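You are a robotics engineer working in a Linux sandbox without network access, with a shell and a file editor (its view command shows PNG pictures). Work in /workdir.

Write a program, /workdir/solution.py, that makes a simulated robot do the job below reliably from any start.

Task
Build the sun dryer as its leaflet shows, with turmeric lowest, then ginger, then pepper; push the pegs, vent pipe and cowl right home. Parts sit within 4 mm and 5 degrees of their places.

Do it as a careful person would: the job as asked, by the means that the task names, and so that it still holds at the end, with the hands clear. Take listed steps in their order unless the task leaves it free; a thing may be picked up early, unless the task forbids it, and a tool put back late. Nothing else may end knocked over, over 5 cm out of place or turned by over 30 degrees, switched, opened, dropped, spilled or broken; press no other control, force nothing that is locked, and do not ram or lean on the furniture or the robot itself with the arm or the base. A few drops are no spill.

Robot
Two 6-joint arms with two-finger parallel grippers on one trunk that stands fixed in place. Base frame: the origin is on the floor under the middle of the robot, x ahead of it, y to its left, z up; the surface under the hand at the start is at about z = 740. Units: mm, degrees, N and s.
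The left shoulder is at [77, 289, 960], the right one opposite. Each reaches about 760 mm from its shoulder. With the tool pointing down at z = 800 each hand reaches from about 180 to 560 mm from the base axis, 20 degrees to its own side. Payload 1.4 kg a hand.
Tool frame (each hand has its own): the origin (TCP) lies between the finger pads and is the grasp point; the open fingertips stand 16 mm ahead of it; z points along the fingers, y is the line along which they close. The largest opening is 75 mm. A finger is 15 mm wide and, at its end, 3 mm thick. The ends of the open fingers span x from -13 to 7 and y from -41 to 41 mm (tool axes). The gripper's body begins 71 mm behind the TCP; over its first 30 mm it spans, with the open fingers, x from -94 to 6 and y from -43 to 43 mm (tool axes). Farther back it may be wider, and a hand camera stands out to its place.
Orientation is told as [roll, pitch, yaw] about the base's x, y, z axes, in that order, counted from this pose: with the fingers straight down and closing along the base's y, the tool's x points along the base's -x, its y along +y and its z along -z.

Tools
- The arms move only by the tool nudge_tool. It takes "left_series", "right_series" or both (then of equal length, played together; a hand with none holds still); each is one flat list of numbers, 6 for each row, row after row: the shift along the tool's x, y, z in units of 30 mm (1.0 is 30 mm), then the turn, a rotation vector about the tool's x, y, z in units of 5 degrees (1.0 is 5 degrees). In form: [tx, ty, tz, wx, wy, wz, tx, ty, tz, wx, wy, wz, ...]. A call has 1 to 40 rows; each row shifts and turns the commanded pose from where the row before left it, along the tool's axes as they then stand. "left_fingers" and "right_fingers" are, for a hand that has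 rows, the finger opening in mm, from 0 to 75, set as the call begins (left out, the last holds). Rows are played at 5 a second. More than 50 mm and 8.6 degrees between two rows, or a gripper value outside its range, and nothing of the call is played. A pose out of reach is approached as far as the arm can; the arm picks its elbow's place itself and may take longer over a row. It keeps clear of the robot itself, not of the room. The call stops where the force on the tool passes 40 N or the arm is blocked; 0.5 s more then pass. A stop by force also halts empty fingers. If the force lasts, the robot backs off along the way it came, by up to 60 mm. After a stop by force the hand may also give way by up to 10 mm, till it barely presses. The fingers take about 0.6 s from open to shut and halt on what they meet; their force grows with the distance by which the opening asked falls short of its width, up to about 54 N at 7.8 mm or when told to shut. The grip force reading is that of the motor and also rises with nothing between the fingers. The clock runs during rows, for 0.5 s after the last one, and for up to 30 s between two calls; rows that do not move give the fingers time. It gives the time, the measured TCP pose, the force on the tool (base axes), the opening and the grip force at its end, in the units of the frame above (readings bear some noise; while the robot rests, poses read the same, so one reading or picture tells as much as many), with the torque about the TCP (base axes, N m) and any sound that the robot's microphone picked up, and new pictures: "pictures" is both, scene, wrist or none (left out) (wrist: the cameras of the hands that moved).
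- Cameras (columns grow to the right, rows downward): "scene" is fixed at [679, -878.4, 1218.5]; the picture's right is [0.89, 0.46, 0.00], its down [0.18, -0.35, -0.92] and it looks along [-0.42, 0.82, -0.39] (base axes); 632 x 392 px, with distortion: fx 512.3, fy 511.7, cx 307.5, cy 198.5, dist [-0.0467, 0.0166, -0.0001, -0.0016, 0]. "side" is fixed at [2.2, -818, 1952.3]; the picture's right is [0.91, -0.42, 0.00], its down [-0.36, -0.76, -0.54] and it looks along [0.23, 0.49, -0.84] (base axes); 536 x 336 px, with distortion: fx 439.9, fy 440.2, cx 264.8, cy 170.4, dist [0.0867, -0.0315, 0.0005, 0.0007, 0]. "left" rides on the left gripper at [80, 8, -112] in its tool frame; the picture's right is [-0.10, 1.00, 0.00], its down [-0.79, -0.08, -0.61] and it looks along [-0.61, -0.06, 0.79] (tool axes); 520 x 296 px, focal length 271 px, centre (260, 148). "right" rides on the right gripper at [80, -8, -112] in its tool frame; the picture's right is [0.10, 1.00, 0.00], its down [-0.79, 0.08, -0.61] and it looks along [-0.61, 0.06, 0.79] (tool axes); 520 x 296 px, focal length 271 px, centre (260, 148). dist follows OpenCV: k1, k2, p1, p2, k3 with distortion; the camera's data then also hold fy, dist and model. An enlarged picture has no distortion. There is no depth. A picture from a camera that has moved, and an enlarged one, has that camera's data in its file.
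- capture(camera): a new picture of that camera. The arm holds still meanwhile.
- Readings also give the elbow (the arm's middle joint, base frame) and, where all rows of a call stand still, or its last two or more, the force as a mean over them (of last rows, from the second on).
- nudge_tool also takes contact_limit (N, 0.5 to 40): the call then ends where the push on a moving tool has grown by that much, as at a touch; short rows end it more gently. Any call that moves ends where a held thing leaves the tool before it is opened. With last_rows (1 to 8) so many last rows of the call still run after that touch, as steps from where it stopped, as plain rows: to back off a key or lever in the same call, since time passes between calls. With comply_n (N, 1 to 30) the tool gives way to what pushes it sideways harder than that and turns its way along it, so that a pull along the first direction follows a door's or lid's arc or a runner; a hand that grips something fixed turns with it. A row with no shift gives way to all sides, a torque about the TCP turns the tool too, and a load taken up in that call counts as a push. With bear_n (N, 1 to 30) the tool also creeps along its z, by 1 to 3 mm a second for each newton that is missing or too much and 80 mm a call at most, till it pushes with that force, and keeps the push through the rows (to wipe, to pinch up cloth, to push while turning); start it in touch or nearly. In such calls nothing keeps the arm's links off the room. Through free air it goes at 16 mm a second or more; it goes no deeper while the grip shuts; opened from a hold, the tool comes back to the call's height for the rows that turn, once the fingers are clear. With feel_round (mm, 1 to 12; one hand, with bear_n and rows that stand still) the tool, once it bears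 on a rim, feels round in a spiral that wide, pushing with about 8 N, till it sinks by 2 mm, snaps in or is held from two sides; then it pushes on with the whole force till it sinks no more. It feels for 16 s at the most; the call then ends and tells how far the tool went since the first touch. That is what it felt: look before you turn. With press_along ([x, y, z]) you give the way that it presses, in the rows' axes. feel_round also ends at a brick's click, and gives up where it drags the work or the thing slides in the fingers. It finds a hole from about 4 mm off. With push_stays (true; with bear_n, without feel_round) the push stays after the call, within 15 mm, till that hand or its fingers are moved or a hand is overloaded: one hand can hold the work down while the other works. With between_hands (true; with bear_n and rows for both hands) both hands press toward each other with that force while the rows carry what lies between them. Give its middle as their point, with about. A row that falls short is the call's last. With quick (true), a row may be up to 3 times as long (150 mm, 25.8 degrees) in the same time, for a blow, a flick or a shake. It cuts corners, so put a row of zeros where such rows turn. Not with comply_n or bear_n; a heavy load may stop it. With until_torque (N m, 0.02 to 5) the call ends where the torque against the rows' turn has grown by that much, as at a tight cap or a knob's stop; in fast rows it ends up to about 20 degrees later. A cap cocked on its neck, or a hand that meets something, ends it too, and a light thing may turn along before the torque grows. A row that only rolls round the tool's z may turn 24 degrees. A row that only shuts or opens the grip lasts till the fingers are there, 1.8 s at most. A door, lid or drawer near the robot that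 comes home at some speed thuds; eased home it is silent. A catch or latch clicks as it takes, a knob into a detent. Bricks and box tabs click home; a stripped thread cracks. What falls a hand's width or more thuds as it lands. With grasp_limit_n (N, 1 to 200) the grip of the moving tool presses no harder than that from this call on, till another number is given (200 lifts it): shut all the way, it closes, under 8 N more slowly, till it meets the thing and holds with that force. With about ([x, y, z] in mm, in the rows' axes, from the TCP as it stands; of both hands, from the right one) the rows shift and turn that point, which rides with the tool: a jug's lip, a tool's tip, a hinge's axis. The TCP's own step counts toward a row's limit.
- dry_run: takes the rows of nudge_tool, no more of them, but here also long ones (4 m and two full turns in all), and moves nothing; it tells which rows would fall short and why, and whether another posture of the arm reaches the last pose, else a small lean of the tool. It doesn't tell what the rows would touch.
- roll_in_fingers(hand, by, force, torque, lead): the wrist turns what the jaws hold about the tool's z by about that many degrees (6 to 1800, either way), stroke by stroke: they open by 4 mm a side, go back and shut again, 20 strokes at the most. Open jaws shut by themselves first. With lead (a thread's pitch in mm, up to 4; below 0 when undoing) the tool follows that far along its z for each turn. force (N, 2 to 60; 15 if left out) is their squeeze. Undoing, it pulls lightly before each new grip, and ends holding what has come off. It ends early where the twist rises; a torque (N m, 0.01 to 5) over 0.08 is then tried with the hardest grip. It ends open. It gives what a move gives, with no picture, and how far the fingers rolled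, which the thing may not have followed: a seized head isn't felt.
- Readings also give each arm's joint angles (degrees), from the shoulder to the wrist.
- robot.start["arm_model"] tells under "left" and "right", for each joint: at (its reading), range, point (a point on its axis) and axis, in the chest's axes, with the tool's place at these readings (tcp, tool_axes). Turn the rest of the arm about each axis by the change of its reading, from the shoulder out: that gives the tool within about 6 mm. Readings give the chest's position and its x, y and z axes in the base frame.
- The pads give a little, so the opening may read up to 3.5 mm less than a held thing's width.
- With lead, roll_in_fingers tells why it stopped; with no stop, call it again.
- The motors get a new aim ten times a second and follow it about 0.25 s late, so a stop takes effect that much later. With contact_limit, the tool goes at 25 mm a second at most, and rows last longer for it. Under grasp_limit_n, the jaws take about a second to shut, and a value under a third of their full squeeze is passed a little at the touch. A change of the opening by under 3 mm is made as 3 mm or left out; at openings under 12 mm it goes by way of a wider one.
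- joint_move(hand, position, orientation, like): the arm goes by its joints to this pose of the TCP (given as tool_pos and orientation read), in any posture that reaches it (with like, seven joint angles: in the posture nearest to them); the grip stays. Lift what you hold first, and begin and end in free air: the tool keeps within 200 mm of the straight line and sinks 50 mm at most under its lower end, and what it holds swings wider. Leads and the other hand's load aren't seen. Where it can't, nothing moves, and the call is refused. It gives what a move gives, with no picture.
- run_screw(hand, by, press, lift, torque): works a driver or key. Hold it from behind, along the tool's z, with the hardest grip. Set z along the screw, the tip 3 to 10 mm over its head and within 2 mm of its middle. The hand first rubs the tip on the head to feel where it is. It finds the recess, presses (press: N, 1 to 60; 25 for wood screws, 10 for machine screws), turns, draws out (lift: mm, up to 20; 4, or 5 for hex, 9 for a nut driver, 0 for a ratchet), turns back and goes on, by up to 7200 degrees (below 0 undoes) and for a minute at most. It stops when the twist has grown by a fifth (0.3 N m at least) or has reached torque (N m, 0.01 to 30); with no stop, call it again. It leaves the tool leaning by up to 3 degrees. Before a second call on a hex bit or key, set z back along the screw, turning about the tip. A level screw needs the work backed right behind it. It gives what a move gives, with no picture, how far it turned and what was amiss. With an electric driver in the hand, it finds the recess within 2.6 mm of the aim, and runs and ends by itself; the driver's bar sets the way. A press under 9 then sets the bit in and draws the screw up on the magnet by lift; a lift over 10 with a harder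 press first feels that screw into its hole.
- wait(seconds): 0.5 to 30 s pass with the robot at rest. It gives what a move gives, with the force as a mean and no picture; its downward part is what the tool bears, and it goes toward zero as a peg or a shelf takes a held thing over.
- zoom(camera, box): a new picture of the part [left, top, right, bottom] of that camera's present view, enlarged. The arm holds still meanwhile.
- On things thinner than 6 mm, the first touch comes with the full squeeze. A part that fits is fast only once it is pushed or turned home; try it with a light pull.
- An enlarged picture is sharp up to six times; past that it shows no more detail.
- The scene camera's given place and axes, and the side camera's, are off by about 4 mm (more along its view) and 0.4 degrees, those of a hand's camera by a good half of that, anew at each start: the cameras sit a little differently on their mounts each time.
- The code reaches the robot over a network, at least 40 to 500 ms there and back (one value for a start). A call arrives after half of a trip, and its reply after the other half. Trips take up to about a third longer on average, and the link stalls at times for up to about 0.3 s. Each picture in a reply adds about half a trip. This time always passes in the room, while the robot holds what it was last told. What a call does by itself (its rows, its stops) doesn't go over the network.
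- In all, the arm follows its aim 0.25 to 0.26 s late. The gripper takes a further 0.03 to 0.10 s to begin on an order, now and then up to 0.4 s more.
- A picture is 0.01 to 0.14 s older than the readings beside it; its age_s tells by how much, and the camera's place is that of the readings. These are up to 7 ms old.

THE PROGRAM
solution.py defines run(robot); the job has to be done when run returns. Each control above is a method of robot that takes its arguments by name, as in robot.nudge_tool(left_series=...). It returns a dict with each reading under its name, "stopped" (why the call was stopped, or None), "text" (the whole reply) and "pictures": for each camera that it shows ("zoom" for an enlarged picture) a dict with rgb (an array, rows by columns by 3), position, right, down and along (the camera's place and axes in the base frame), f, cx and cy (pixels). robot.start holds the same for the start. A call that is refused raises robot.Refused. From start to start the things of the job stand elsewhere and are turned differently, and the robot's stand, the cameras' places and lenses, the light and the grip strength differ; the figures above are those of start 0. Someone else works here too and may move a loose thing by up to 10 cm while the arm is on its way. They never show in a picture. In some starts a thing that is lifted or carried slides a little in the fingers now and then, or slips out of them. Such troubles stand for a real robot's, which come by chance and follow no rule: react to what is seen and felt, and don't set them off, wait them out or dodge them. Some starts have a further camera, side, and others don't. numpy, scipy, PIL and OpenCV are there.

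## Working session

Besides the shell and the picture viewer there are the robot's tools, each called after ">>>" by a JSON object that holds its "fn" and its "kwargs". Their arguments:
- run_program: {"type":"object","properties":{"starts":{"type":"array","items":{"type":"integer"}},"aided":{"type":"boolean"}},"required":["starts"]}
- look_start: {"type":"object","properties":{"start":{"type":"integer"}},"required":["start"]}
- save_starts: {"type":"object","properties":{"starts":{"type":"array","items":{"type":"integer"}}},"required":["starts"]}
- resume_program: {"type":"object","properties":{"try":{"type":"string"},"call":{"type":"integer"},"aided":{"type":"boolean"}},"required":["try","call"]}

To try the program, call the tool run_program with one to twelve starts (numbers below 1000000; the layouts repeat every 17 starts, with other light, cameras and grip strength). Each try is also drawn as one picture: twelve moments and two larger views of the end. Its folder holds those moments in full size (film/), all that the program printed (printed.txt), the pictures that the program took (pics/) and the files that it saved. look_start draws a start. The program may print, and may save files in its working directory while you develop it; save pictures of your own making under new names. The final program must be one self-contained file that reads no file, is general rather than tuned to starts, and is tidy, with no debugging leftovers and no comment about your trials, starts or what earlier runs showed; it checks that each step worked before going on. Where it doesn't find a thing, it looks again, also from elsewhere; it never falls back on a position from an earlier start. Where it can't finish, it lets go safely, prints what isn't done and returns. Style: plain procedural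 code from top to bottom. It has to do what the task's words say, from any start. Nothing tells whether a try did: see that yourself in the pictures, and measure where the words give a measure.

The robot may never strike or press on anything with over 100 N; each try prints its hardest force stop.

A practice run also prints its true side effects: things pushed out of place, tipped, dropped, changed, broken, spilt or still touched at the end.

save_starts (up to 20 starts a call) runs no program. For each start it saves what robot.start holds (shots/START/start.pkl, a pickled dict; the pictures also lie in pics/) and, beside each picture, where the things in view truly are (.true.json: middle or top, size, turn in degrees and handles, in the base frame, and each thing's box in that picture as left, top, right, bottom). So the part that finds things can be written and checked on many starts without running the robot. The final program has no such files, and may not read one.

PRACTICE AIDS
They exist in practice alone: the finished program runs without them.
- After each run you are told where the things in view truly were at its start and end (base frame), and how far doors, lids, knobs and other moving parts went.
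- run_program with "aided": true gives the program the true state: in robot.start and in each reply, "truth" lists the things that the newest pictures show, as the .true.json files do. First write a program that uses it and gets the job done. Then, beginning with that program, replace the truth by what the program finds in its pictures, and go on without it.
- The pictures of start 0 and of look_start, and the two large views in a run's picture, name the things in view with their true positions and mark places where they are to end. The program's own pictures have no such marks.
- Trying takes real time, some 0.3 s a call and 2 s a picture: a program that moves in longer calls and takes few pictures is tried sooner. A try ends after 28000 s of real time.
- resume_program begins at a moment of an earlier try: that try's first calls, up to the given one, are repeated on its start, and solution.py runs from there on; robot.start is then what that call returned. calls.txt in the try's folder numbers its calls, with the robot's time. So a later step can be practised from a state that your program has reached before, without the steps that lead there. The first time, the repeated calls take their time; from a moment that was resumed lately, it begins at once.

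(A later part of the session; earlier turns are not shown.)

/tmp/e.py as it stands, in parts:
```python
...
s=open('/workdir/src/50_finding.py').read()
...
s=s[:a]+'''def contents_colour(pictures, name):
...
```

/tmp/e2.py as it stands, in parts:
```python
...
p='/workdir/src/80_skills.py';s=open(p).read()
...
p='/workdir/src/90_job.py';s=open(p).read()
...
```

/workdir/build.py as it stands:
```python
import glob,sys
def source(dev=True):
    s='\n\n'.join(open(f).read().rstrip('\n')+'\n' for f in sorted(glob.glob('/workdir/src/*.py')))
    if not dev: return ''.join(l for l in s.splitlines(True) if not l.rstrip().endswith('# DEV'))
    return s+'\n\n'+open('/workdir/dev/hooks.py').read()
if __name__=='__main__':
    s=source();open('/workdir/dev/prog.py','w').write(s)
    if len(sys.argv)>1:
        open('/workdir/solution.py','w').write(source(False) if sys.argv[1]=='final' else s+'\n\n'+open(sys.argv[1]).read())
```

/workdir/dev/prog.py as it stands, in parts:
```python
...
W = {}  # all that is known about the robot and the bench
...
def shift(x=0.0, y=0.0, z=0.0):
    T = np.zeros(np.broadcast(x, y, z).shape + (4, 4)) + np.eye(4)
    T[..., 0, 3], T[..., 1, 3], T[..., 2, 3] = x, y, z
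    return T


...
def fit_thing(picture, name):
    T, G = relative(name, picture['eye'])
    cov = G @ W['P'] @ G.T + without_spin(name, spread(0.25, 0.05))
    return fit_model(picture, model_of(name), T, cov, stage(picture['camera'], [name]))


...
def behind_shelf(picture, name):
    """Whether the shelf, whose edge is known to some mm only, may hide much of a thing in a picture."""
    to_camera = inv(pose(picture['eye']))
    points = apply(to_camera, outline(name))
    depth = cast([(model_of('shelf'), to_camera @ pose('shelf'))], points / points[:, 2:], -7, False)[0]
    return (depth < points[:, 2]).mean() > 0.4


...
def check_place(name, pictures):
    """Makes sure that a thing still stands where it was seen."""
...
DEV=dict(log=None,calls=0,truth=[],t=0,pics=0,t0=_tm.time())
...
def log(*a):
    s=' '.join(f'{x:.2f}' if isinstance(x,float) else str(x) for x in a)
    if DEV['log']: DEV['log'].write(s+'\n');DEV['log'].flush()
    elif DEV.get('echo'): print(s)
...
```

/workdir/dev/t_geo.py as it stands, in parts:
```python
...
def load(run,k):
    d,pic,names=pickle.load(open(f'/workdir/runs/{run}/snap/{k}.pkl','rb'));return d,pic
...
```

```bash
cd /workdir; d=runs/072_start424; sed -n 552,570p $d/log.txt | grep "snap\|place" | tr '\n' ' '; cd dev; cat > t_shelf.py <<'E'
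from tools import *
import re
L=open('/workdir/runs/072_start424/log.txt').read().splitlines()
for a,b in((551,558),(560,569)):
  ks=[l.split()[1] for l in L[a:b] if l.strip().startswith('snap')]
  for dx in (0,-4,-8):
    S=[pickle.load(open(f'/workdir/runs/072_start424/snap/{k}.pkl','rb')) for k in ks]
    W.clear();W.update(S[0][0]);pics=[s[1] for s in S]
    W['nodes']['shelf']=dict(W['nodes']['shelf'],pose=shift(dx,0,dx/2)@W['nodes']['shelf']['pose'])
    prog.DEV['echo']=False
    m=[[round(float(f['match']),2) for f in [fit_thing(p,'peg 2')] if f] for p in pics]
    try: check_place('peg 2',pics);r='passes'
    except Setback as e: r=str(e)
    print(ks,dx,m,[bool(behind_shelf(p,'peg 2')) for p in pics],[bool(behind_shelf(p,'roof')) for p in pics],r)
E
python3 t_shelf.py
```

```text
    snap 93     snap 93b   place peg 2 [0.69] (np.float64(0.17756232228314228), np.float64(0.03238893522013824))     snap 97     snap 97b   place peg 2 [] (np.float64(8.90369725932381e-16), np.float64(0.0)) ['93', '93b'] 0 [[0.69], []] [True, True] [False, False] passes
['93', '93b'] -4 [[0.29], []] [True, True] [False, False] passes
['93', '93b'] -8 [[0.22], []] [True, True] [False, False] passes
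['97', '97b'] 0 [[], []] [True, True] [False, False] passes
['97', '97b'] -4 [[], []] [True, True] [False, False] passes
['97', '97b'] -8 [[], []] [True, True] [False, False] passes
```

```bash
cd /workdir; python3 build.py; python3 dev/lint.py; python3 build.py final; cp solution.py dev/final_v5.py; grep -c "DEV\| log(" solution.py
```

```text
unused top ['run']
2376 lines; longest 138
0
```

>>> {"fn": "run_program", "kwargs": {"starts": [425,426,427,428,429,441]}}

```text
start 425: the program ran to its end; ended at 1130 s after 736 calls; force stops 0; side effects: none; picture: runs/073_start425/film.png
truly, at the start (base frame, mm): slate dryer base middle [401.0, -89.0, 760.0], turned -98.0 degrees; dryer side middle [540.0, -285.0, 832.0], turned -101.0 degrees; dryer side middle [530.0, -334.0, 832.0], turned 79.0 degrees; black back panel middle [518.0, -398.0, 814.0], turned -11.0 degrees; turmeric tray middle [212.0, 137.0, 749.0], turned -102.0 degrees; ginger tray middle [360.0, 134.0, 749.0], turned -81.0 degrees; pepper tray middle [348.0, 360.0, 749.0], turned -43.0 degrees; framed front pane middle [509.0, -447.0, 814.0], turned -11.0 degrees; glazed dryer roof middle [281.0, -374.0, 754.0], turned -64.0 degrees; roof peg middle [216.0, -66.0, 747.0], turned 131.0 degrees; roof peg middle [183.0, -1.0, 747.0], turned -157.0 degrees; black vent pipe middle [563.0, 43.0, 754.0], turned -92.0 degrees; vent cowl middle [476.0, 101.0, 754.0], turned -147.0 degrees; panel holder middle [525.0, -363.0, 756.0], turned -101.0 degrees; sun dryer leaflet middle [711.0, 12.0, 873.0], turned -90.0 degrees
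truly, at the end (base frame, mm): slate dryer base middle [401.0, -89.0, 760.0], turned -98.0 degrees; dryer side middle [411.0, -14.0, 840.0], turned -97.0 degrees; dryer side middle [391.0, -164.0, 840.0], turned 83.0 degrees; black back panel middle [459.0, -97.0, 822.0], turned 83.0 degrees; turmeric tray middle [401.0, -89.0, 799.0], turned 83.0 degrees; ginger tray middle [402.0, -90.0, 831.0], turned -98.0 degrees; pepper tray middle [401.0, -88.0, 863.0], turned -97.0 degrees; framed front pane middle [343.0, -82.0, 822.0], turned 83.0 degrees; glazed dryer roof middle [401.0, -89.0, 899.0], turned -97.0 degrees; roof peg middle [412.0, -6.0, 904.0], turned -96.0 degrees; roof peg middle [390.0, -172.0, 904.0], turned 83.0 degrees; black vent pipe middle [401.0, -89.0, 926.0], turned 141.0 degrees; vent cowl middle [401.0, -89.0, 958.0], turned 160.0 degrees; press spindle middle [445.0, 545.0, 785.0], turned -90.0 degrees; red handwheel middle [260.0, 525.0, 748.0], turned -90.0 degrees; brass column middle [445.0, 605.0, 792.0], turned -90.0 degrees
Working on the peg 1: the peg 1 was not where it had been seen
The dryer is built.

start 426: the program ran to its end; ended at 1488 s after 959 calls; force stops 0; side effects: none; picture: runs/073_start426/film.png
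truly, at the start (base frame, mm): slate dryer base middle [485.0, -80.0, 760.0], turned 69.0 degrees; dryer side middle [609.0, -291.0, 832.0], turned -112.0 degrees; dryer side middle [590.0, -338.0, 832.0], turned 68.0 degrees; black back panel middle [566.0, -398.0, 814.0], turned -22.0 degrees; turmeric tray middle [337.0, 176.0, 749.0], turned 162.0 degrees; ginger tray middle [501.0, 157.0, 749.0], turned -86.0 degrees; pepper tray middle [385.0, 371.0, 749.0], turned 82.0 degrees; framed front pane middle [547.0, -444.0, 814.0], turned -22.0 degrees; glazed dryer roof middle [356.0, -403.0, 754.0], turned -97.0 degrees; roof peg middle [291.0, 32.0, 747.0], turned 11.0 degrees; roof peg middle [318.0, -119.0, 747.0], turned -176.0 degrees; black vent pipe middle [617.0, 193.0, 754.0], turned -61.0 degrees; vent cowl middle [601.0, 283.0, 754.0], turned -101.0 degrees; red handwheel middle [360.0, 525.0, 748.0], turned -90.0 degrees; panel holder middle [579.0, -365.0, 756.0], turned -112.0 degrees; press spindle middle [545.0, 545.0, 785.0], turned -90.0 degrees
truly, at the end (base frame, mm): slate dryer base middle [485.0, -80.0, 760.0], turned 69.0 degrees; dryer side middle [512.0, -10.0, 840.0], turned -111.0 degrees; dryer side middle [459.0, -150.0, 840.0], turned 70.0 degrees; black back panel middle [540.0, -100.0, 822.0], turned 69.0 degrees; turmeric tray middle [486.0, -81.0, 799.0], turned 69.0 degrees; ginger tray middle [485.0, -81.0, 831.0], turned -111.0 degrees; pepper tray middle [486.0, -80.0, 863.0], turned -110.0 degrees; framed front pane middle [431.0, -59.0, 822.0], turned 70.0 degrees; glazed dryer roof middle [485.0, -80.0, 899.0], turned -110.0 degrees; roof peg middle [456.0, -158.0, 904.0], turned 69.0 degrees; roof peg middle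 [514.0, -1.0, 904.0], turned -109.0 degrees; black vent pipe middle [485.0, -80.0, 926.0], turned -96.0 degrees; vent cowl middle [485.0, -80.0, 958.0], turned -129.0 degrees; red handwheel middle [360.0, 525.0, 748.0], turned -90.0 degrees; wing nut middle [365.0, 615.0, 749.0], turned -120.0 degrees; press spindle middle [545.0, 545.0, 785.0], turned -90.0 degrees
Working on the side 1: the cowl was not where it had been seen
Working on the ginger: the ginger slipped out of the fingers
Working on the ginger: the ginger slipped out of the fingers
The dryer is built.

start 427: the program ran to its end; ended at 1529 s after 909 calls; force stops 0; side effects: none; picture: runs/073_start427/film.png
truly, at the start (base frame, mm): slate dryer base middle [447.0, 26.0, 760.0], turned -93.0 degrees; dryer side middle [508.0, -221.0, 832.0], turned -97.0 degrees; dryer side middle [502.0, -270.0, 832.0], turned 83.0 degrees; black back panel middle [494.0, -335.0, 814.0], turned -7.0 degrees; turmeric tray middle [254.0, 191.0, 749.0], turned -92.0 degrees; ginger tray middle [404.0, 273.0, 749.0], turned -66.0 degrees; pepper tray middle [488.0, 483.0, 749.0], turned 107.0 degrees; framed front pane middle [487.0, -385.0, 814.0], turned -7.0 degrees; glazed dryer roof middle [302.0, -246.0, 754.0], turned -87.0 degrees; roof peg middle [309.0, 57.0, 747.0], turned -73.0 degrees; roof peg middle [313.0, -101.0, 747.0], turned 173.0 degrees; black vent pipe middle [541.0, 249.0, 754.0], turned 5.0 degrees; vent cowl middle [571.0, 352.0, 754.0], turned -89.0 degrees; panel holder middle [498.0, -300.0, 756.0], turned -97.0 degrees; red handwheel middle [310.0, 625.0, 748.0], turned -90.0 degrees
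truly, at the end (base frame, mm): slate dryer base middle [447.0, 26.0, 760.0], turned -93.0 degrees; dryer side middle [451.0, 101.0, 840.0], turned -92.0 degrees; dryer side middle [444.0, -49.0, 840.0], turned 88.0 degrees; black back panel middle [505.0, 24.0, 822.0], turned 88.0 degrees; turmeric tray middle [448.0, 26.0, 799.0], turned 87.0 degrees; ginger tray middle [448.0, 26.0, 831.0], turned -92.0 degrees; pepper tray middle [448.0, 27.0, 863.0], turned 87.0 degrees; framed front pane middle [390.0, 29.0, 822.0], turned 87.0 degrees; glazed dryer roof middle [447.0, 27.0, 899.0], turned -93.0 degrees; roof peg middle [451.0, 109.0, 904.0], turned -92.0 degrees; roof peg middle [444.0, -57.0, 904.0], turned 87.0 degrees; black vent pipe middle [447.0, 27.0, 926.0], turned -153.0 degrees; vent cowl middle [447.0, 27.0, 958.0], turned -106.0 degrees; red handwheel middle [310.0, 625.0, 748.0], turned -90.0 degrees; press spindle middle [495.0, 645.0, 785.0], turned -90.0 degrees; press beam middle [400.0, 695.0, 750.0], turned -90.0 degrees
Working on the side 1: the fingers missed the peg 2
Working on the side 1: the side 1 slipped out of the fingers
The dryer is built.

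start 428: the program ran to its end; ended at 1906 s after 1013 calls; force stops 1, the hardest at 40 N; side effects: none; picture: runs/073_start428/film.png
truly, at the start (base frame, mm): slate dryer base middle [453.0, -126.0, 760.0], turned 0.0 degrees; dryer side middle [553.0, -325.0, 832.0], turned -92.0 degrees; dryer side middle [551.0, -375.0, 832.0], turned 88.0 degrees; black back panel middle [549.0, -440.0, 814.0], turned -2.0 degrees; turmeric tray middle [259.0, 39.0, 749.0], turned -89.0 degrees; ginger tray middle [429.0, 110.0, 749.0], turned -89.0 degrees; pepper tray middle [384.0, 272.0, 749.0], turned 12.0 degrees; framed front pane middle [547.0, -490.0, 814.0], turned -2.0 degrees; glazed dryer roof middle [320.0, -436.0, 754.0], turned -95.0 degrees; roof peg middle [278.0, -70.0, 747.0], turned -161.0 degrees; roof peg middle [304.0, -257.0, 747.0], turned 142.0 degrees; black vent pipe middle [528.0, 105.0, 754.0], turned 70.0 degrees; vent cowl middle [589.0, 261.0, 754.0], turned -1.0 degrees; panel holder middle [550.0, -405.0, 756.0], turned -92.0 degrees; red handwheel middle [310.0, 475.0, 748.0], turned -90.0 degrees; sun dryer leaflet middle [694.0, -19.0, 873.0], turned -93.0 degrees
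truly, at the end (base frame, mm): slate dryer base middle [453.0, -126.0, 760.0], turned 0.0 degrees; dryer side middle [528.0, -126.0, 840.0], turned 180.0 degrees; dryer side middle [378.0, -127.0, 840.0], turned 0.0 degrees; black back panel middle [453.0, -184.0, 822.0], turned 0.0 degrees; turmeric tray middle [452.0, -126.0, 799.0], turned 0.0 degrees; ginger tray middle [452.0, -127.0, 831.0], turned -180.0 degrees; pepper tray middle [453.0, -126.0, 863.0], turned 1.0 degrees; framed front pane middle [452.0, -68.0, 822.0], turned 0.0 degrees; glazed dryer roof middle [453.0, -126.0, 899.0], turned 0.0 degrees; roof peg middle [369.0, -126.0, 904.0], turned 0.0 degrees; roof peg middle [536.0, -126.0, 904.0], turned 180.0 degrees; black vent pipe middle [453.0, -126.0, 926.0], turned 91.0 degrees; vent cowl middle [453.0, -126.0, 958.0], turned -46.0 degrees; red handwheel middle [310.0, 475.0, 748.0], turned -90.0 degrees; wing nut middle [315.0, 565.0, 749.0], turned -120.0 degrees; press spindle middle [495.0, 495.0, 785.0], turned -90.0 degrees
Working on the side 2: something held the arm up
Working on the pepper: the pipe was not where it had been seen
Working on the peg 2: with this grip, the place for the peg 2 is out of reach
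Setting the peg 2 aside: with this grip, the place for the peg 2 is out of reach
The dryer is built.

start 429: the program ran to its end; ended at 1239 s after 864 calls; force stops 0; side effects: none; picture: runs/073_start429/film.png
truly, at the start (base frame, mm): slate dryer base middle [424.0, -133.0, 760.0], turned -97.0 degrees; dryer side middle [495.0, -321.0, 832.0], turned -87.0 degrees; dryer side middle [497.0, -371.0, 832.0], turned 93.0 degrees; black back panel middle [500.0, -436.0, 814.0], turned 3.0 degrees; turmeric tray middle [223.0, 107.0, 749.0], turned 101.0 degrees; ginger tray middle [367.0, 94.0, 749.0], turned -89.0 degrees; pepper tray middle [349.0, 278.0, 749.0], turned -163.0 degrees; framed front pane middle [503.0, -486.0, 814.0], turned 3.0 degrees; glazed dryer roof middle [309.0, -409.0, 754.0], turned -90.0 degrees; roof peg middle [267.0, -177.0, 747.0], turned -29.0 degrees; roof peg middle [221.0, -254.0, 747.0], turned 23.0 degrees; black vent pipe middle [531.0, 45.0, 754.0], turned -74.0 degrees; vent cowl middle [501.0, 218.0, 754.0], turned 146.0 degrees; panel holder middle [498.0, -401.0, 756.0], turned -87.0 degrees; sun dryer leaflet middle [682.0, -36.0, 873.0], turned -91.0 degrees
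truly, at the end (base frame, mm): slate dryer base middle [474.0, -133.0, 760.0], turned -98.0 degrees; dryer side middle [484.0, -59.0, 840.0], turned -98.0 degrees; dryer side middle [464.0, -207.0, 840.0], turned 82.0 degrees; black back panel middle [531.0, -141.0, 822.0], turned 82.0 degrees; turmeric tray middle [475.0, -133.0, 799.0], turned 82.0 degrees; ginger tray middle [476.0, -132.0, 831.0], turned -98.0 degrees; pepper tray middle [474.0, -134.0, 863.0], turned 82.0 degrees; framed front pane middle [416.0, -125.0, 822.0], turned 82.0 degrees; glazed dryer roof middle [474.0, -133.0, 899.0], turned -98.0 degrees; roof peg middle [462.0, -216.0, 904.0], turned 82.0 degrees; roof peg middle [485.0, -51.0, 904.0], turned -97.0 degrees; black vent pipe middle [474.0, -133.0, 926.0], turned 173.0 degrees; vent cowl middle [474.0, -133.0, 958.0], turned 138.0 degrees; press spindle middle [445.0, 495.0, 785.0], turned -90.0 degrees; brass column middle [445.0, 555.0, 792.0], turned -90.0 degrees; red handwheel middle [260.0, 475.0, 748.0], turned -90.0 degrees
Working on the side 1: the base was not where it had been seen
The dryer is built.

start 441: the program ran to its end; ended at 1581 s after 1052 calls; force stops 0; side effects: none; picture: runs/073_start441/film.png
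truly, at the start (base frame, mm): slate dryer base middle [398.0, -25.0, 760.0], turned -86.0 degrees; dryer side middle [613.0, -235.0, 832.0], turned -121.0 degrees; dryer side middle [587.0, -277.0, 832.0], turned 59.0 degrees; black back panel middle [553.0, -333.0, 814.0], turned -31.0 degrees; turmeric tray middle [257.0, 357.0, 749.0], turned 179.0 degrees; ginger tray middle [279.0, 203.0, 749.0], turned -110.0 degrees; pepper tray middle [484.0, 405.0, 749.0], turned 175.0 degrees; framed front pane middle [527.0, -376.0, 814.0], turned -31.0 degrees; glazed dryer roof middle [309.0, -331.0, 754.0], turned 87.0 degrees; roof peg middle [220.0, -18.0, 747.0], turned -6.0 degrees; roof peg middle [167.0, -204.0, 747.0], turned 87.0 degrees; black vent pipe middle [534.0, 81.0, 754.0], turned 60.0 degrees; vent cowl middle [508.0, 258.0, 754.0], turned -141.0 degrees; panel holder middle [571.0, -303.0, 756.0], turned -121.0 degrees; sun dryer leaflet middle [690.0, 101.0, 873.0], turned -91.0 degrees
truly, at the end (base frame, mm): slate dryer base middle [398.0, -25.0, 760.0], turned -86.0 degrees; dryer side middle [402.0, -100.0, 840.0], turned 94.0 degrees; dryer side middle [393.0, 50.0, 840.0], turned -86.0 degrees; black back panel middle [456.0, -22.0, 822.0], turned 94.0 degrees; turmeric tray middle [398.0, -24.0, 799.0], turned 94.0 degrees; ginger tray middle [398.0, -25.0, 831.0], turned 94.0 degrees; pepper tray middle [399.0, -24.0, 863.0], turned 94.0 degrees; framed front pane middle [340.0, -30.0, 822.0], turned 94.0 degrees; glazed dryer roof middle [397.0, -25.0, 899.0], turned 94.0 degrees; roof peg middle [403.0, -108.0, 904.0], turned 94.0 degrees; roof peg middle [392.0, 58.0, 904.0], turned -86.0 degrees; black vent pipe middle [397.0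, -25.0, 926.0], turned 171.0 degrees; vent cowl middle [397.0, -25.0, 958.0], turned -137.0 degrees; press spindle middle [445.0, 595.0, 785.0], turned -90.0 degrees; red handwheel middle [260.0, 575.0, 748.0], turned -90.0 degrees; brass column middle [445.0, 655.0, 792.0], turned -90.0 degrees
Working on the back: with this grip, the place for the back is out of reach
The dryer is built.
```

```bash
cd /workdir && cmp solution.py dev/final_v5.py && echo same && wc -l solution.py && python3 dev/lint.py 2>&1 | tail -5; ls runs | tail -8
```

```text
same
2376 solution.py
unused top ['run']
2376 lines; longest 138
071_start424
072_start424
073_start425
073_start426
073_start427
073_start428
073_start429
073_start441
```

>>> {"fn": "run_program", "kwargs": {"starts": [430,431,432,433,434,435]}}

```text
start 430: the program ran to its end; ended at 1160 s after 683 calls; force stops 0; side effects: none; picture: runs/074_start430/film.png
truly, at the start (base frame, mm): slate dryer base middle [448.0, -73.0, 760.0], turned 178.0 degrees; dryer side middle [448.0, -252.0, 832.0], turned -88.0 degrees; dryer side middle [449.0, -302.0, 832.0], turned 92.0 degrees; black back panel middle [452.0, -367.0, 814.0], turned 2.0 degrees; turmeric tray middle [239.0, 173.0, 749.0], turned 54.0 degrees; ginger tray middle [409.0, 201.0, 749.0], turned -90.0 degrees; pepper tray middle [289.0, 365.0, 749.0], turned 175.0 degrees; framed front pane middle [453.0, -417.0, 814.0], turned 2.0 degrees; glazed dryer roof middle [273.0, -296.0, 754.0], turned -89.0 degrees; roof peg middle [257.0, 4.0, 747.0], turned 84.0 degrees; roof peg middle [274.0, -94.0, 747.0], turned -90.0 degrees; black vent pipe middle [539.0, 102.0, 754.0], turned -69.0 degrees; vent cowl middle [524.0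, 237.0, 754.0], turned -167.0 degrees; panel holder middle [450.0, -332.0, 756.0], turned -88.0 degrees
truly, at the end (base frame, mm): slate dryer base middle [448.0, -72.0, 760.0], turned 177.0 degrees; dryer side middle [523.0, -76.0, 840.0], turned 178.0 degrees; dryer side middle [373.0, -68.0, 840.0], turned -3.0 degrees; black back panel middle [446.0, -130.0, 822.0], turned -3.0 degrees; turmeric tray middle [447.0, -72.0, 799.0], turned 177.0 degrees; ginger tray middle [448.0, -72.0, 831.0], turned -3.0 degrees; pepper tray middle [447.0, -71.0, 863.0], turned 177.0 degrees; framed front pane middle [451.0, -15.0, 822.0], turned -3.0 degrees; glazed dryer roof middle [447.0, -72.0, 899.0], turned -3.0 degrees; roof peg middle [363.0, -67.0, 904.0], turned -1.0 degrees; roof peg middle [531.0, -76.0, 904.0], turned 178.0 degrees; black vent pipe middle [447.0, -72.0, 926.0], turned 73.0 degrees; vent cowl middle [447.0, -72.0, 958.0], turned 175.0 degrees; press spindle middle [445.0, 595.0, 785.0], turned -90.0 degrees; red handwheel middle [260.0, 575.0, 748.0], turned -90.0 degrees; press beam middle [350.0, 645.0, 750.0], turned -90.0 degrees
The dryer is built.

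start 431: the program ran to its end; ended at 1227 s after 954 calls; force stops 0; side effects: none; picture: runs/074_start431/film.png
truly, at the start (base frame, mm): slate dryer base middle [467.0, -128.0, 760.0], turned -34.0 degrees; dryer side middle [559.0, -345.0, 832.0], turned -84.0 degrees; dryer side middle [565.0, -395.0, 832.0], turned 96.0 degrees; black back panel middle [572.0, -460.0, 814.0], turned 6.0 degrees; turmeric tray middle [293.0, 117.0, 749.0], turned -77.0 degrees; ginger tray middle [475.0, 120.0, 749.0], turned -102.0 degrees; pepper tray middle [427.0, 342.0, 749.0], turned 91.0 degrees; framed front pane middle [577.0, -509.0, 814.0], turned 6.0 degrees; glazed dryer roof middle [310.0, -409.0, 754.0], turned -99.0 degrees; roof peg middle [233.0, -72.0, 747.0], turned 174.0 degrees; roof peg middle [275.0, -223.0, 747.0], turned -150.0 degrees; black vent pipe middle [584.0, 166.0, 754.0], turned 33.0 degrees; vent cowl middle [577.0, 301.0, 754.0], turned -60.0 degrees; red handwheel middle [310.0, 475.0, 748.0], turned -90.0 degrees; panel holder middle [568.0, -425.0, 756.0], turned -84.0 degrees
truly, at the end (base frame, mm): slate dryer base middle [467.0, -128.0, 760.0], turned -34.0 degrees; dryer side middle [529.0, -171.0, 840.0], turned 146.0 degrees; dryer side middle [404.0, -86.0, 840.0], turned -34.0 degrees; black back panel middle [435.0, -176.0, 822.0], turned -34.0 degrees; turmeric tray middle [467.0, -129.0, 799.0], turned -34.0 degrees; ginger tray middle [467.0, -129.0, 831.0], turned -34.0 degrees; pepper tray middle [466.0, -130.0, 863.0], turned -34.0 degrees; framed front pane middle [499.0, -80.0, 822.0], turned -34.0 degrees; glazed dryer roof middle [466.0, -128.0, 899.0], turned -34.0 degrees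; roof peg middle [536.0, -175.0, 904.0], turned 145.0 degrees; roof peg middle [397.0, -81.0, 904.0], turned -34.0 degrees; black vent pipe middle [466.0, -128.0, 926.0], turned -94.0 degrees; vent cowl middle [466.0, -128.0, 958.0], turned -94.0 degrees; red handwheel middle [310.0, 475.0, 748.0], turned -90.0 degrees; wing nut middle [315.0, 565.0, 749.0], turned -120.0 degrees; press spindle middle [495.0, 495.0, 785.0], turned -90.0 degrees
Working on the pepper: something held the arm up
The dryer is built.

start 432: the program ran to its end; ended at 1715 s after 1001 calls; force stops 0; side effects: none; picture: runs/074_start432/film.png
truly, at the start (base frame, mm): slate dryer base middle [474.0, -126.0, 760.0], turned 167.0 degrees; dryer side middle [511.0, -311.0, 832.0], turned -72.0 degrees; dryer side middle [526.0, -359.0, 832.0], turned 108.0 degrees; black back panel middle [545.0, -421.0, 814.0], turned 18.0 degrees; turmeric tray middle [284.0, 105.0, 749.0], turned -85.0 degrees; ginger tray middle [419.0, 106.0, 749.0], turned -81.0 degrees; pepper tray middle [397.0, 346.0, 749.0], turned 38.0 degrees; framed front pane middle [560.0, -469.0, 814.0], turned 18.0 degrees; glazed dryer roof middle [293.0, -420.0, 754.0], turned -94.0 degrees; roof peg middle [294.0, -54.0, 747.0], turned -147.0 degrees; roof peg middle [234.0, -209.0, 747.0], turned -96.0 degrees; black vent pipe middle [567.0, 45.0, 754.0], turned 13.0 degrees; vent cowl middle [538.0, 123.0, 754.0], turned -55.0 degrees; panel holder middle [535.0, -387.0, 756.0], turned -72.0 degrees
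truly, at the end (base frame, mm): slate dryer base middle [474.0, -126.0, 760.0], turned 167.0 degrees; dryer side middle [548.0, -142.0, 840.0], turned 167.0 degrees; dryer side middle [401.0, -109.0, 840.0], turned -13.0 degrees; black back panel middle [462.0, -182.0, 822.0], turned -13.0 degrees; turmeric tray middle [475.0, -126.0, 799.0], turned -13.0 degrees; ginger tray middle [474.0, -125.0, 831.0], turned -13.0 degrees; pepper tray middle [475.0, -125.0, 863.0], turned -13.0 degrees; framed front pane middle [487.0, -69.0, 822.0], turned -13.0 degrees; glazed dryer roof middle [475.0, -126.0, 899.0], turned -13.0 degrees; roof peg middle [394.0, -107.0, 904.0], turned -13.0 degrees; roof peg middle [557.0, -144.0, 904.0], turned 167.0 degrees; black vent pipe middle [475.0, -126.0, 926.0], turned 138.0 degrees; vent cowl middle [475.0, -126.0, 958.0], turned -83.0 degrees; red handwheel middle [310.0, 475.0, 748.0], turned -90.0 degrees; press spindle middle [495.0, 495.0, 785.0], turned -90.0 degrees; brass column middle [495.0, 555.0, 792.0], turned -90.0 degrees
Working on the pepper: the pepper slipped out of the fingers
Working on the pepper: the pepper was not where it had been seen
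Working on the pane: with this grip, the place for the pane is out of reach
The dryer is built.

start 433: the program ran to its end; ended at 1215 s after 854 calls; force stops 0; side effects: none; picture: runs/074_start433/film.png
truly, at the start (base frame, mm): slate dryer base middle [471.0, -190.0, 760.0], turned 26.0 degrees; dryer side middle [598.0, -387.0, 832.0], turned -96.0 degrees; dryer side middle [592.0, -437.0, 832.0], turned 84.0 degrees; black back panel middle [585.0, -502.0, 814.0], turned -6.0 degrees; turmeric tray middle [278.0, 58.0, 749.0], turned 135.0 degrees; ginger tray middle [435.0, 55.0, 749.0], turned -90.0 degrees; pepper tray middle [311.0, 216.0, 749.0], turned 4.0 degrees; framed front pane middle [579.0, -551.0, 814.0], turned -6.0 degrees; glazed dryer roof middle [357.0, -501.0, 754.0], turned -87.0 degrees; roof peg middle [251.0, -56.0, 747.0], turned -6.0 degrees; roof peg middle [280.0, -313.0, 747.0], turned -1.0 degrees; black vent pipe middle [544.0, -5.0, 754.0], turned -129.0 degrees; vent cowl middle [565.0, 136.0, 754.0], turned 134.0 degrees
truly, at the end (base frame, mm): slate dryer base middle [471.0, -190.0, 760.0], turned 26.0 degrees; dryer side middle [539.0, -157.0, 840.0], turned -154.0 degrees; dryer side middle [405.0, -224.0, 840.0], turned 27.0 degrees; black back panel middle [446.0, -139.0, 822.0], turned 26.0 degrees; turmeric tray middle [471.0, -191.0, 799.0], turned 26.0 degrees; ginger tray middle [472.0, -190.0, 831.0], turned -154.0 degrees; pepper tray middle [471.0, -192.0, 863.0], turned 26.0 degrees; framed front pane middle [498.0, -243.0, 822.0], turned 26.0 degrees; glazed dryer roof middle [472.0, -191.0, 899.0], turned 26.0 degrees; roof peg middle [397.0, -228.0, 904.0],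 turned 26.0 degrees; roof peg middle [547.0, -154.0, 904.0], turned -154.0 degrees; black vent pipe middle [472.0, -191.0, 926.0], turned 120.0 degrees; vent cowl middle [472.0, -191.0, 958.0], turned 131.0 degrees; red handwheel middle [310.0, 425.0, 748.0], turned -90.0 degrees; wing nut middle [315.0, 515.0, 749.0], turned -120.0 degrees; press spindle middle [495.0, 445.0, 785.0], turned -90.0 degrees
Working on the side 2: the side 2 slid in the fingers
The dryer is built.

start 434: the program ran to its end; ended at 1368 s after 802 calls; force stops 0; side effects: none; picture: runs/074_start434/film.png
truly, at the start (base frame, mm): slate dryer base middle [396.0, -150.0, 760.0], turned -87.0 degrees; dryer side middle [479.0, -348.0, 832.0], turned -92.0 degrees; dryer side middle [478.0, -398.0, 832.0], turned 88.0 degrees; black back panel middle [476.0, -463.0, 814.0], turned -2.0 degrees; turmeric tray middle [236.0, 67.0, 749.0], turned -98.0 degrees; ginger tray middle [375.0, 67.0, 749.0], turned -81.0 degrees; pepper tray middle [475.0, 318.0, 749.0], turned -84.0 degrees; framed front pane middle [474.0, -513.0, 814.0], turned -2.0 degrees; glazed dryer roof middle [293.0, -449.0, 754.0], turned 87.0 degrees; roof peg middle [267.0, -105.0, 747.0], turned -77.0 degrees; roof peg middle [262.0, -203.0, 747.0], turned 15.0 degrees; black vent pipe middle [515.0, 35.0, 754.0], turned 88.0 degrees; vent cowl middle [410.0, 193.0, 754.0], turned -112.0 degrees; panel holder middle [477.0, -428.0, 756.0], turned -92.0 degrees
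truly, at the end (base frame, mm): slate dryer base middle [396.0, -150.0, 760.0], turned -87.0 degrees; dryer side middle [401.0, -225.0, 840.0], turned 93.0 degrees; dryer side middle [393.0, -75.0, 840.0], turned -87.0 degrees; black back panel middle [455.0, -147.0, 822.0], turned 93.0 degrees; turmeric tray middle [396.0, -150.0, 799.0], turned -86.0 degrees; ginger tray middle [396.0, -150.0, 831.0], turned -87.0 degrees; pepper tray middle [397.0, -150.0, 863.0], turned 93.0 degrees; framed front pane middle [339.0, -154.0, 822.0], turned 93.0 degrees; glazed dryer roof middle [397.0, -151.0, 899.0], turned 93.0 degrees; roof peg middle [401.0, -234.0, 904.0], turned 92.0 degrees; roof peg middle [392.0, -67.0, 904.0], turned -86.0 degrees; black vent pipe middle [397.0, -151.0, 926.0], turned 138.0 degrees; vent cowl middle [397.0, -151.0, 958.0], turned -139.0 degrees; press spindle middle [445.0, 495.0, 785.0], turned -90.0 degrees; brass column middle [445.0, 555.0, 792.0], turned -90.0 degrees; red handwheel middle [260.0, 475.0, 748.0], turned -90.0 degrees
Working on the turmeric: the turmeric was not where it had been seen
Working on the turmeric: the turmeric slipped out of the fingers
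The dryer is built.

start 435: the program ran to its end; ended at 1226 s after 794 calls; force stops 0; side effects: none; picture: runs/074_start435/film.png
truly, at the start (base frame, mm): slate dryer base middle [467.0, -3.0, 760.0], turned 24.0 degrees; dryer side middle [571.0, -191.0, 832.0], turned -80.0 degrees; dryer side middle [579.0, -240.0, 832.0], turned 100.0 degrees; black back panel middle [591.0, -304.0, 814.0], turned 10.0 degrees; turmeric tray middle [289.0, 273.0, 749.0], turned 171.0 degrees; ginger tray middle [453.0, 269.0, 749.0], turned -91.0 degrees; pepper tray middle [521.0, 457.0, 749.0], turned 135.0 degrees; framed front pane middle [599.0, -353.0, 814.0], turned 10.0 degrees; glazed dryer roof middle [300.0, -329.0, 754.0], turned 94.0 degrees; roof peg middle [332.0, 165.0, 747.0], turned 99.0 degrees; roof peg middle [260.0, 59.0, 747.0], turned -168.0 degrees; black vent pipe middle [576.0, 185.0, 754.0], turned -75.0 degrees; vent cowl middle [568.0, 308.0, 754.0], turned 57.0 degrees; panel holder middle [585.0, -270.0, 756.0], turned -80.0 degrees; sun dryer leaflet middle [742.0, 79.0, 873.0], turned -90.0 degrees
truly, at the end (base frame, mm): slate dryer base middle [467.0, -3.0, 760.0], turned 24.0 degrees; dryer side middle [536.0, 27.0, 840.0], turned -156.0 degrees; dryer side middle [399.0, -33.0, 840.0], turned 24.0 degrees; black back panel middle [491.0, -55.0, 822.0], turned 24.0 degrees; turmeric tray middle [467.0, -3.0, 799.0], turned -156.0 degrees; ginger tray middle [467.0, -3.0, 831.0], turned 24.0 degrees; pepper tray middle [468.0, -3.0, 863.0], turned -156.0 degrees; framed front pane middle [445.0, 51.0, 822.0], turned 24.0 degrees; glazed dryer roof middle [467.0, -2.0, 899.0], turned -156.0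 degrees; roof peg middle [390.0, -36.0, 904.0], turned 23.0 degrees; roof peg middle [544.0, 31.0, 904.0], turned -155.0 degrees; black vent pipe middle [467.0, -2.0, 926.0], turned 130.0 degrees; vent cowl middle [467.0, -2.0, 958.0], turned 36.0 degrees; red handwheel middle [310.0, 625.0, 748.0], turned -90.0 degrees; press spindle middle [495.0, 645.0, 785.0], turned -90.0 degrees; press beam middle [400.0, 695.0, 750.0], turned -90.0 degrees
The dryer is built.
```

```bash
cd /workdir; ls runs/074_start432
```

```text
calls.txt
film
film.png
pics
printed.txt
solution.py
```

View /workdir/runs/074_start432/film.png

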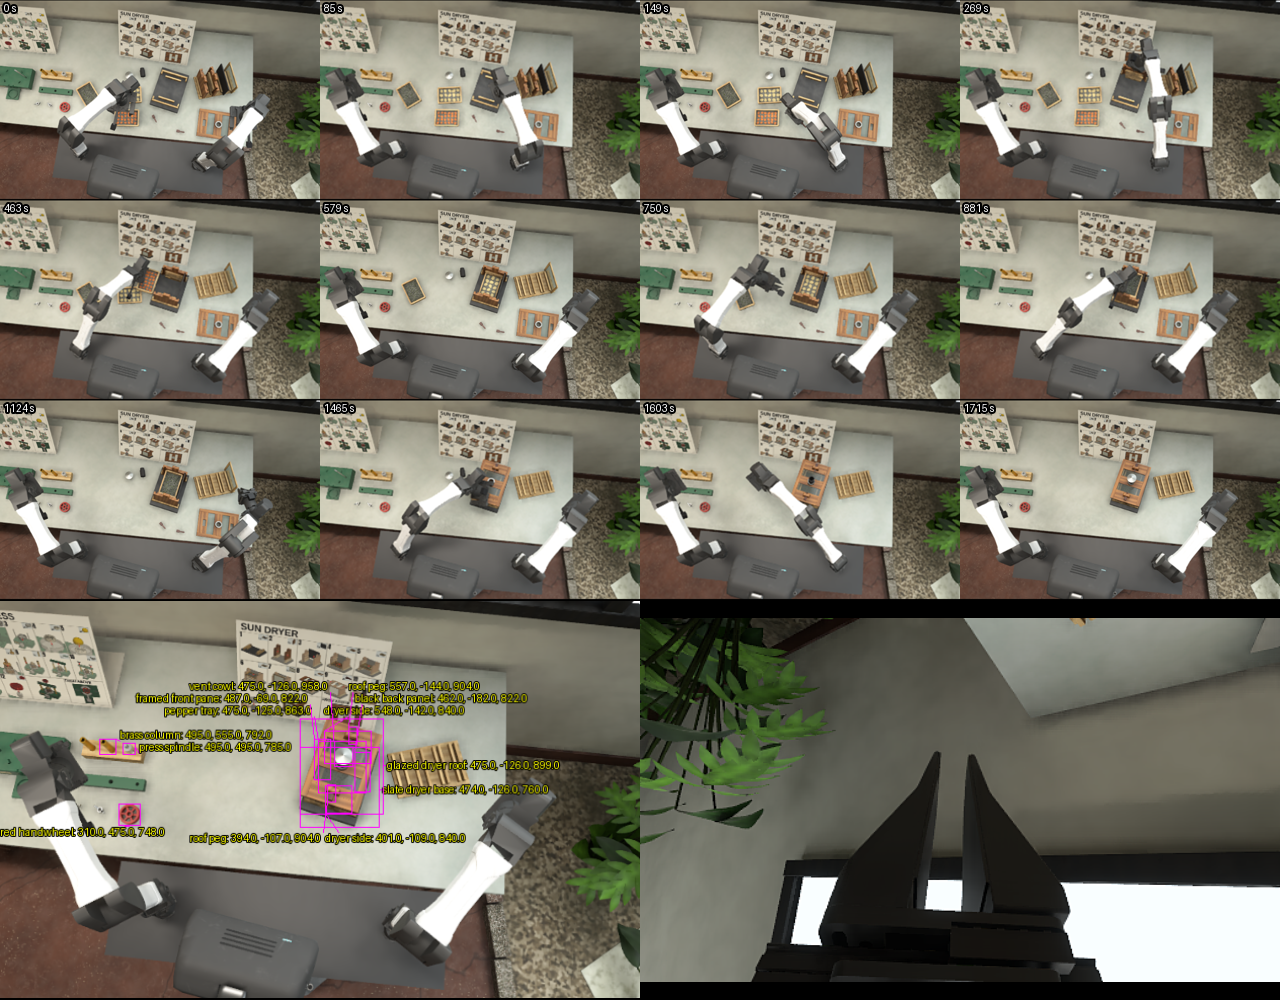

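```bash
cd /workdir
cat > /tmp/chk.py <<'E'
import numpy as np
R={430:[(448,-72,177),(523,-76,178),(373,-68,-3),(446,-130,-3),(447,-72,177),(448,-72,-3),(447,-71,177),(451,-15,-3),(447,-72,-3),(363,-67,-1),(531,-76,178),(447,-72,0),(447,-72,0)],
431:[(467,-128,-34),(529,-171,146),(404,-86,-34),(435,-176,-34),(467,-129,-34),(467,-129,-34),(466,-130,-34),(499,-80,-34),(466,-128,-34),(536,-175,145),(397,-81,-34),(466,-128,0),(466,-128,0)],
432:[(474,-126,167),(548,-142,167),(401,-109,-13),(462,-182,-13),(475,-126,-13),(474,-125,-13),(475,-125,-13),(487,-69,-13),(475,-126,-13),(394,-107,-13),(557,-144,167),(475,-126,0),(475,-126,0)],
433:[(471,-190,26),(539,-157,-154),(405,-224,27),(446,-139,26),(471,-191,26),(472,-190,-154),(471,-192,26),(498,-243,26),(472,-191,26),(397,-228,26),(547,-154,-154),(472,-191,0),(472,-191,0)],
434:[(396,-150,-87),(401,-225,93),(393,-75,-87),(455,-147,93),(396,-150,-86),(396,-150,-87),(397,-150,93),(339,-154,93),(397,-151,93),(401,-234,92),(392,-67,-86),(397,-151,0),(397,-151,0)],
435:[(467,-3,24),(536,27,-156),(399,-33,24),(491,-55,24),(467,-3,-156),(467,-3,24),(468,-3,-156),(445,51,24),(467,-2,-156),(390,-36,23),(544,31,-155),(467,-2,0),(467,-2,0)]}
N='side side back turm ging pepp pane roof peg peg pipe cowl'.split()
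W=[(75,0),(75,0),(0,58),(0,0),(0,0),(0,0),(0,58),(0,0),(83,0),(83,0),(0,0),(0,0)]
for s,r in R.items():
    b=np.array(r[0][:2],float);a=np.radians(r[0][2]);M=np.array([[np.cos(a),np.sin(a)],[-np.sin(a),np.cos(a)]])
    e=[np.linalg.norm(np.abs(M@(np.array(p[:2])-b))-w) for p,w in zip(r[1:],W)]
    t=[abs((p[2]-r[0][2]+90)%180-90) for p in r[1:-2]]
    print(s,'worst %.1f mm (%s)'%(max(e),N[int(np.argmax(e))]),'worst turn',max(t))
E
python3 /tmp/chk.py
cat runs/073_start428/printed.txt; grep -n -i -E "stop|force" runs/073_start428/calls.txt | head; head -3 runs/073_start428/calls.txt | cut -c1-250
```

```text
430 worst 2.2 mm (peg) worst turn 2
431 worst 2.2 mm (pepp) worst turn 1
432 worst 2.2 mm (peg) worst turn 0
433 worst 2.0 mm (pepp) worst turn 1
434 worst 1.4 mm (roof) worst turn 1
435 worst 1.9 mm (pane) worst turn 1
Working on the side 2: something held the arm up
Working on the pepper: the pipe was not where it had been seen
Working on the peg 2: with this grip, the place for the peg 2 is out of reach
Setting the peg 2 aside: with this grip, the place for the peg 2 is out of reach
The dryer is built.
1 2.3 s nudge_tool
2 7.2 s nudge_tool
3 10.7 s nudge_tool
```

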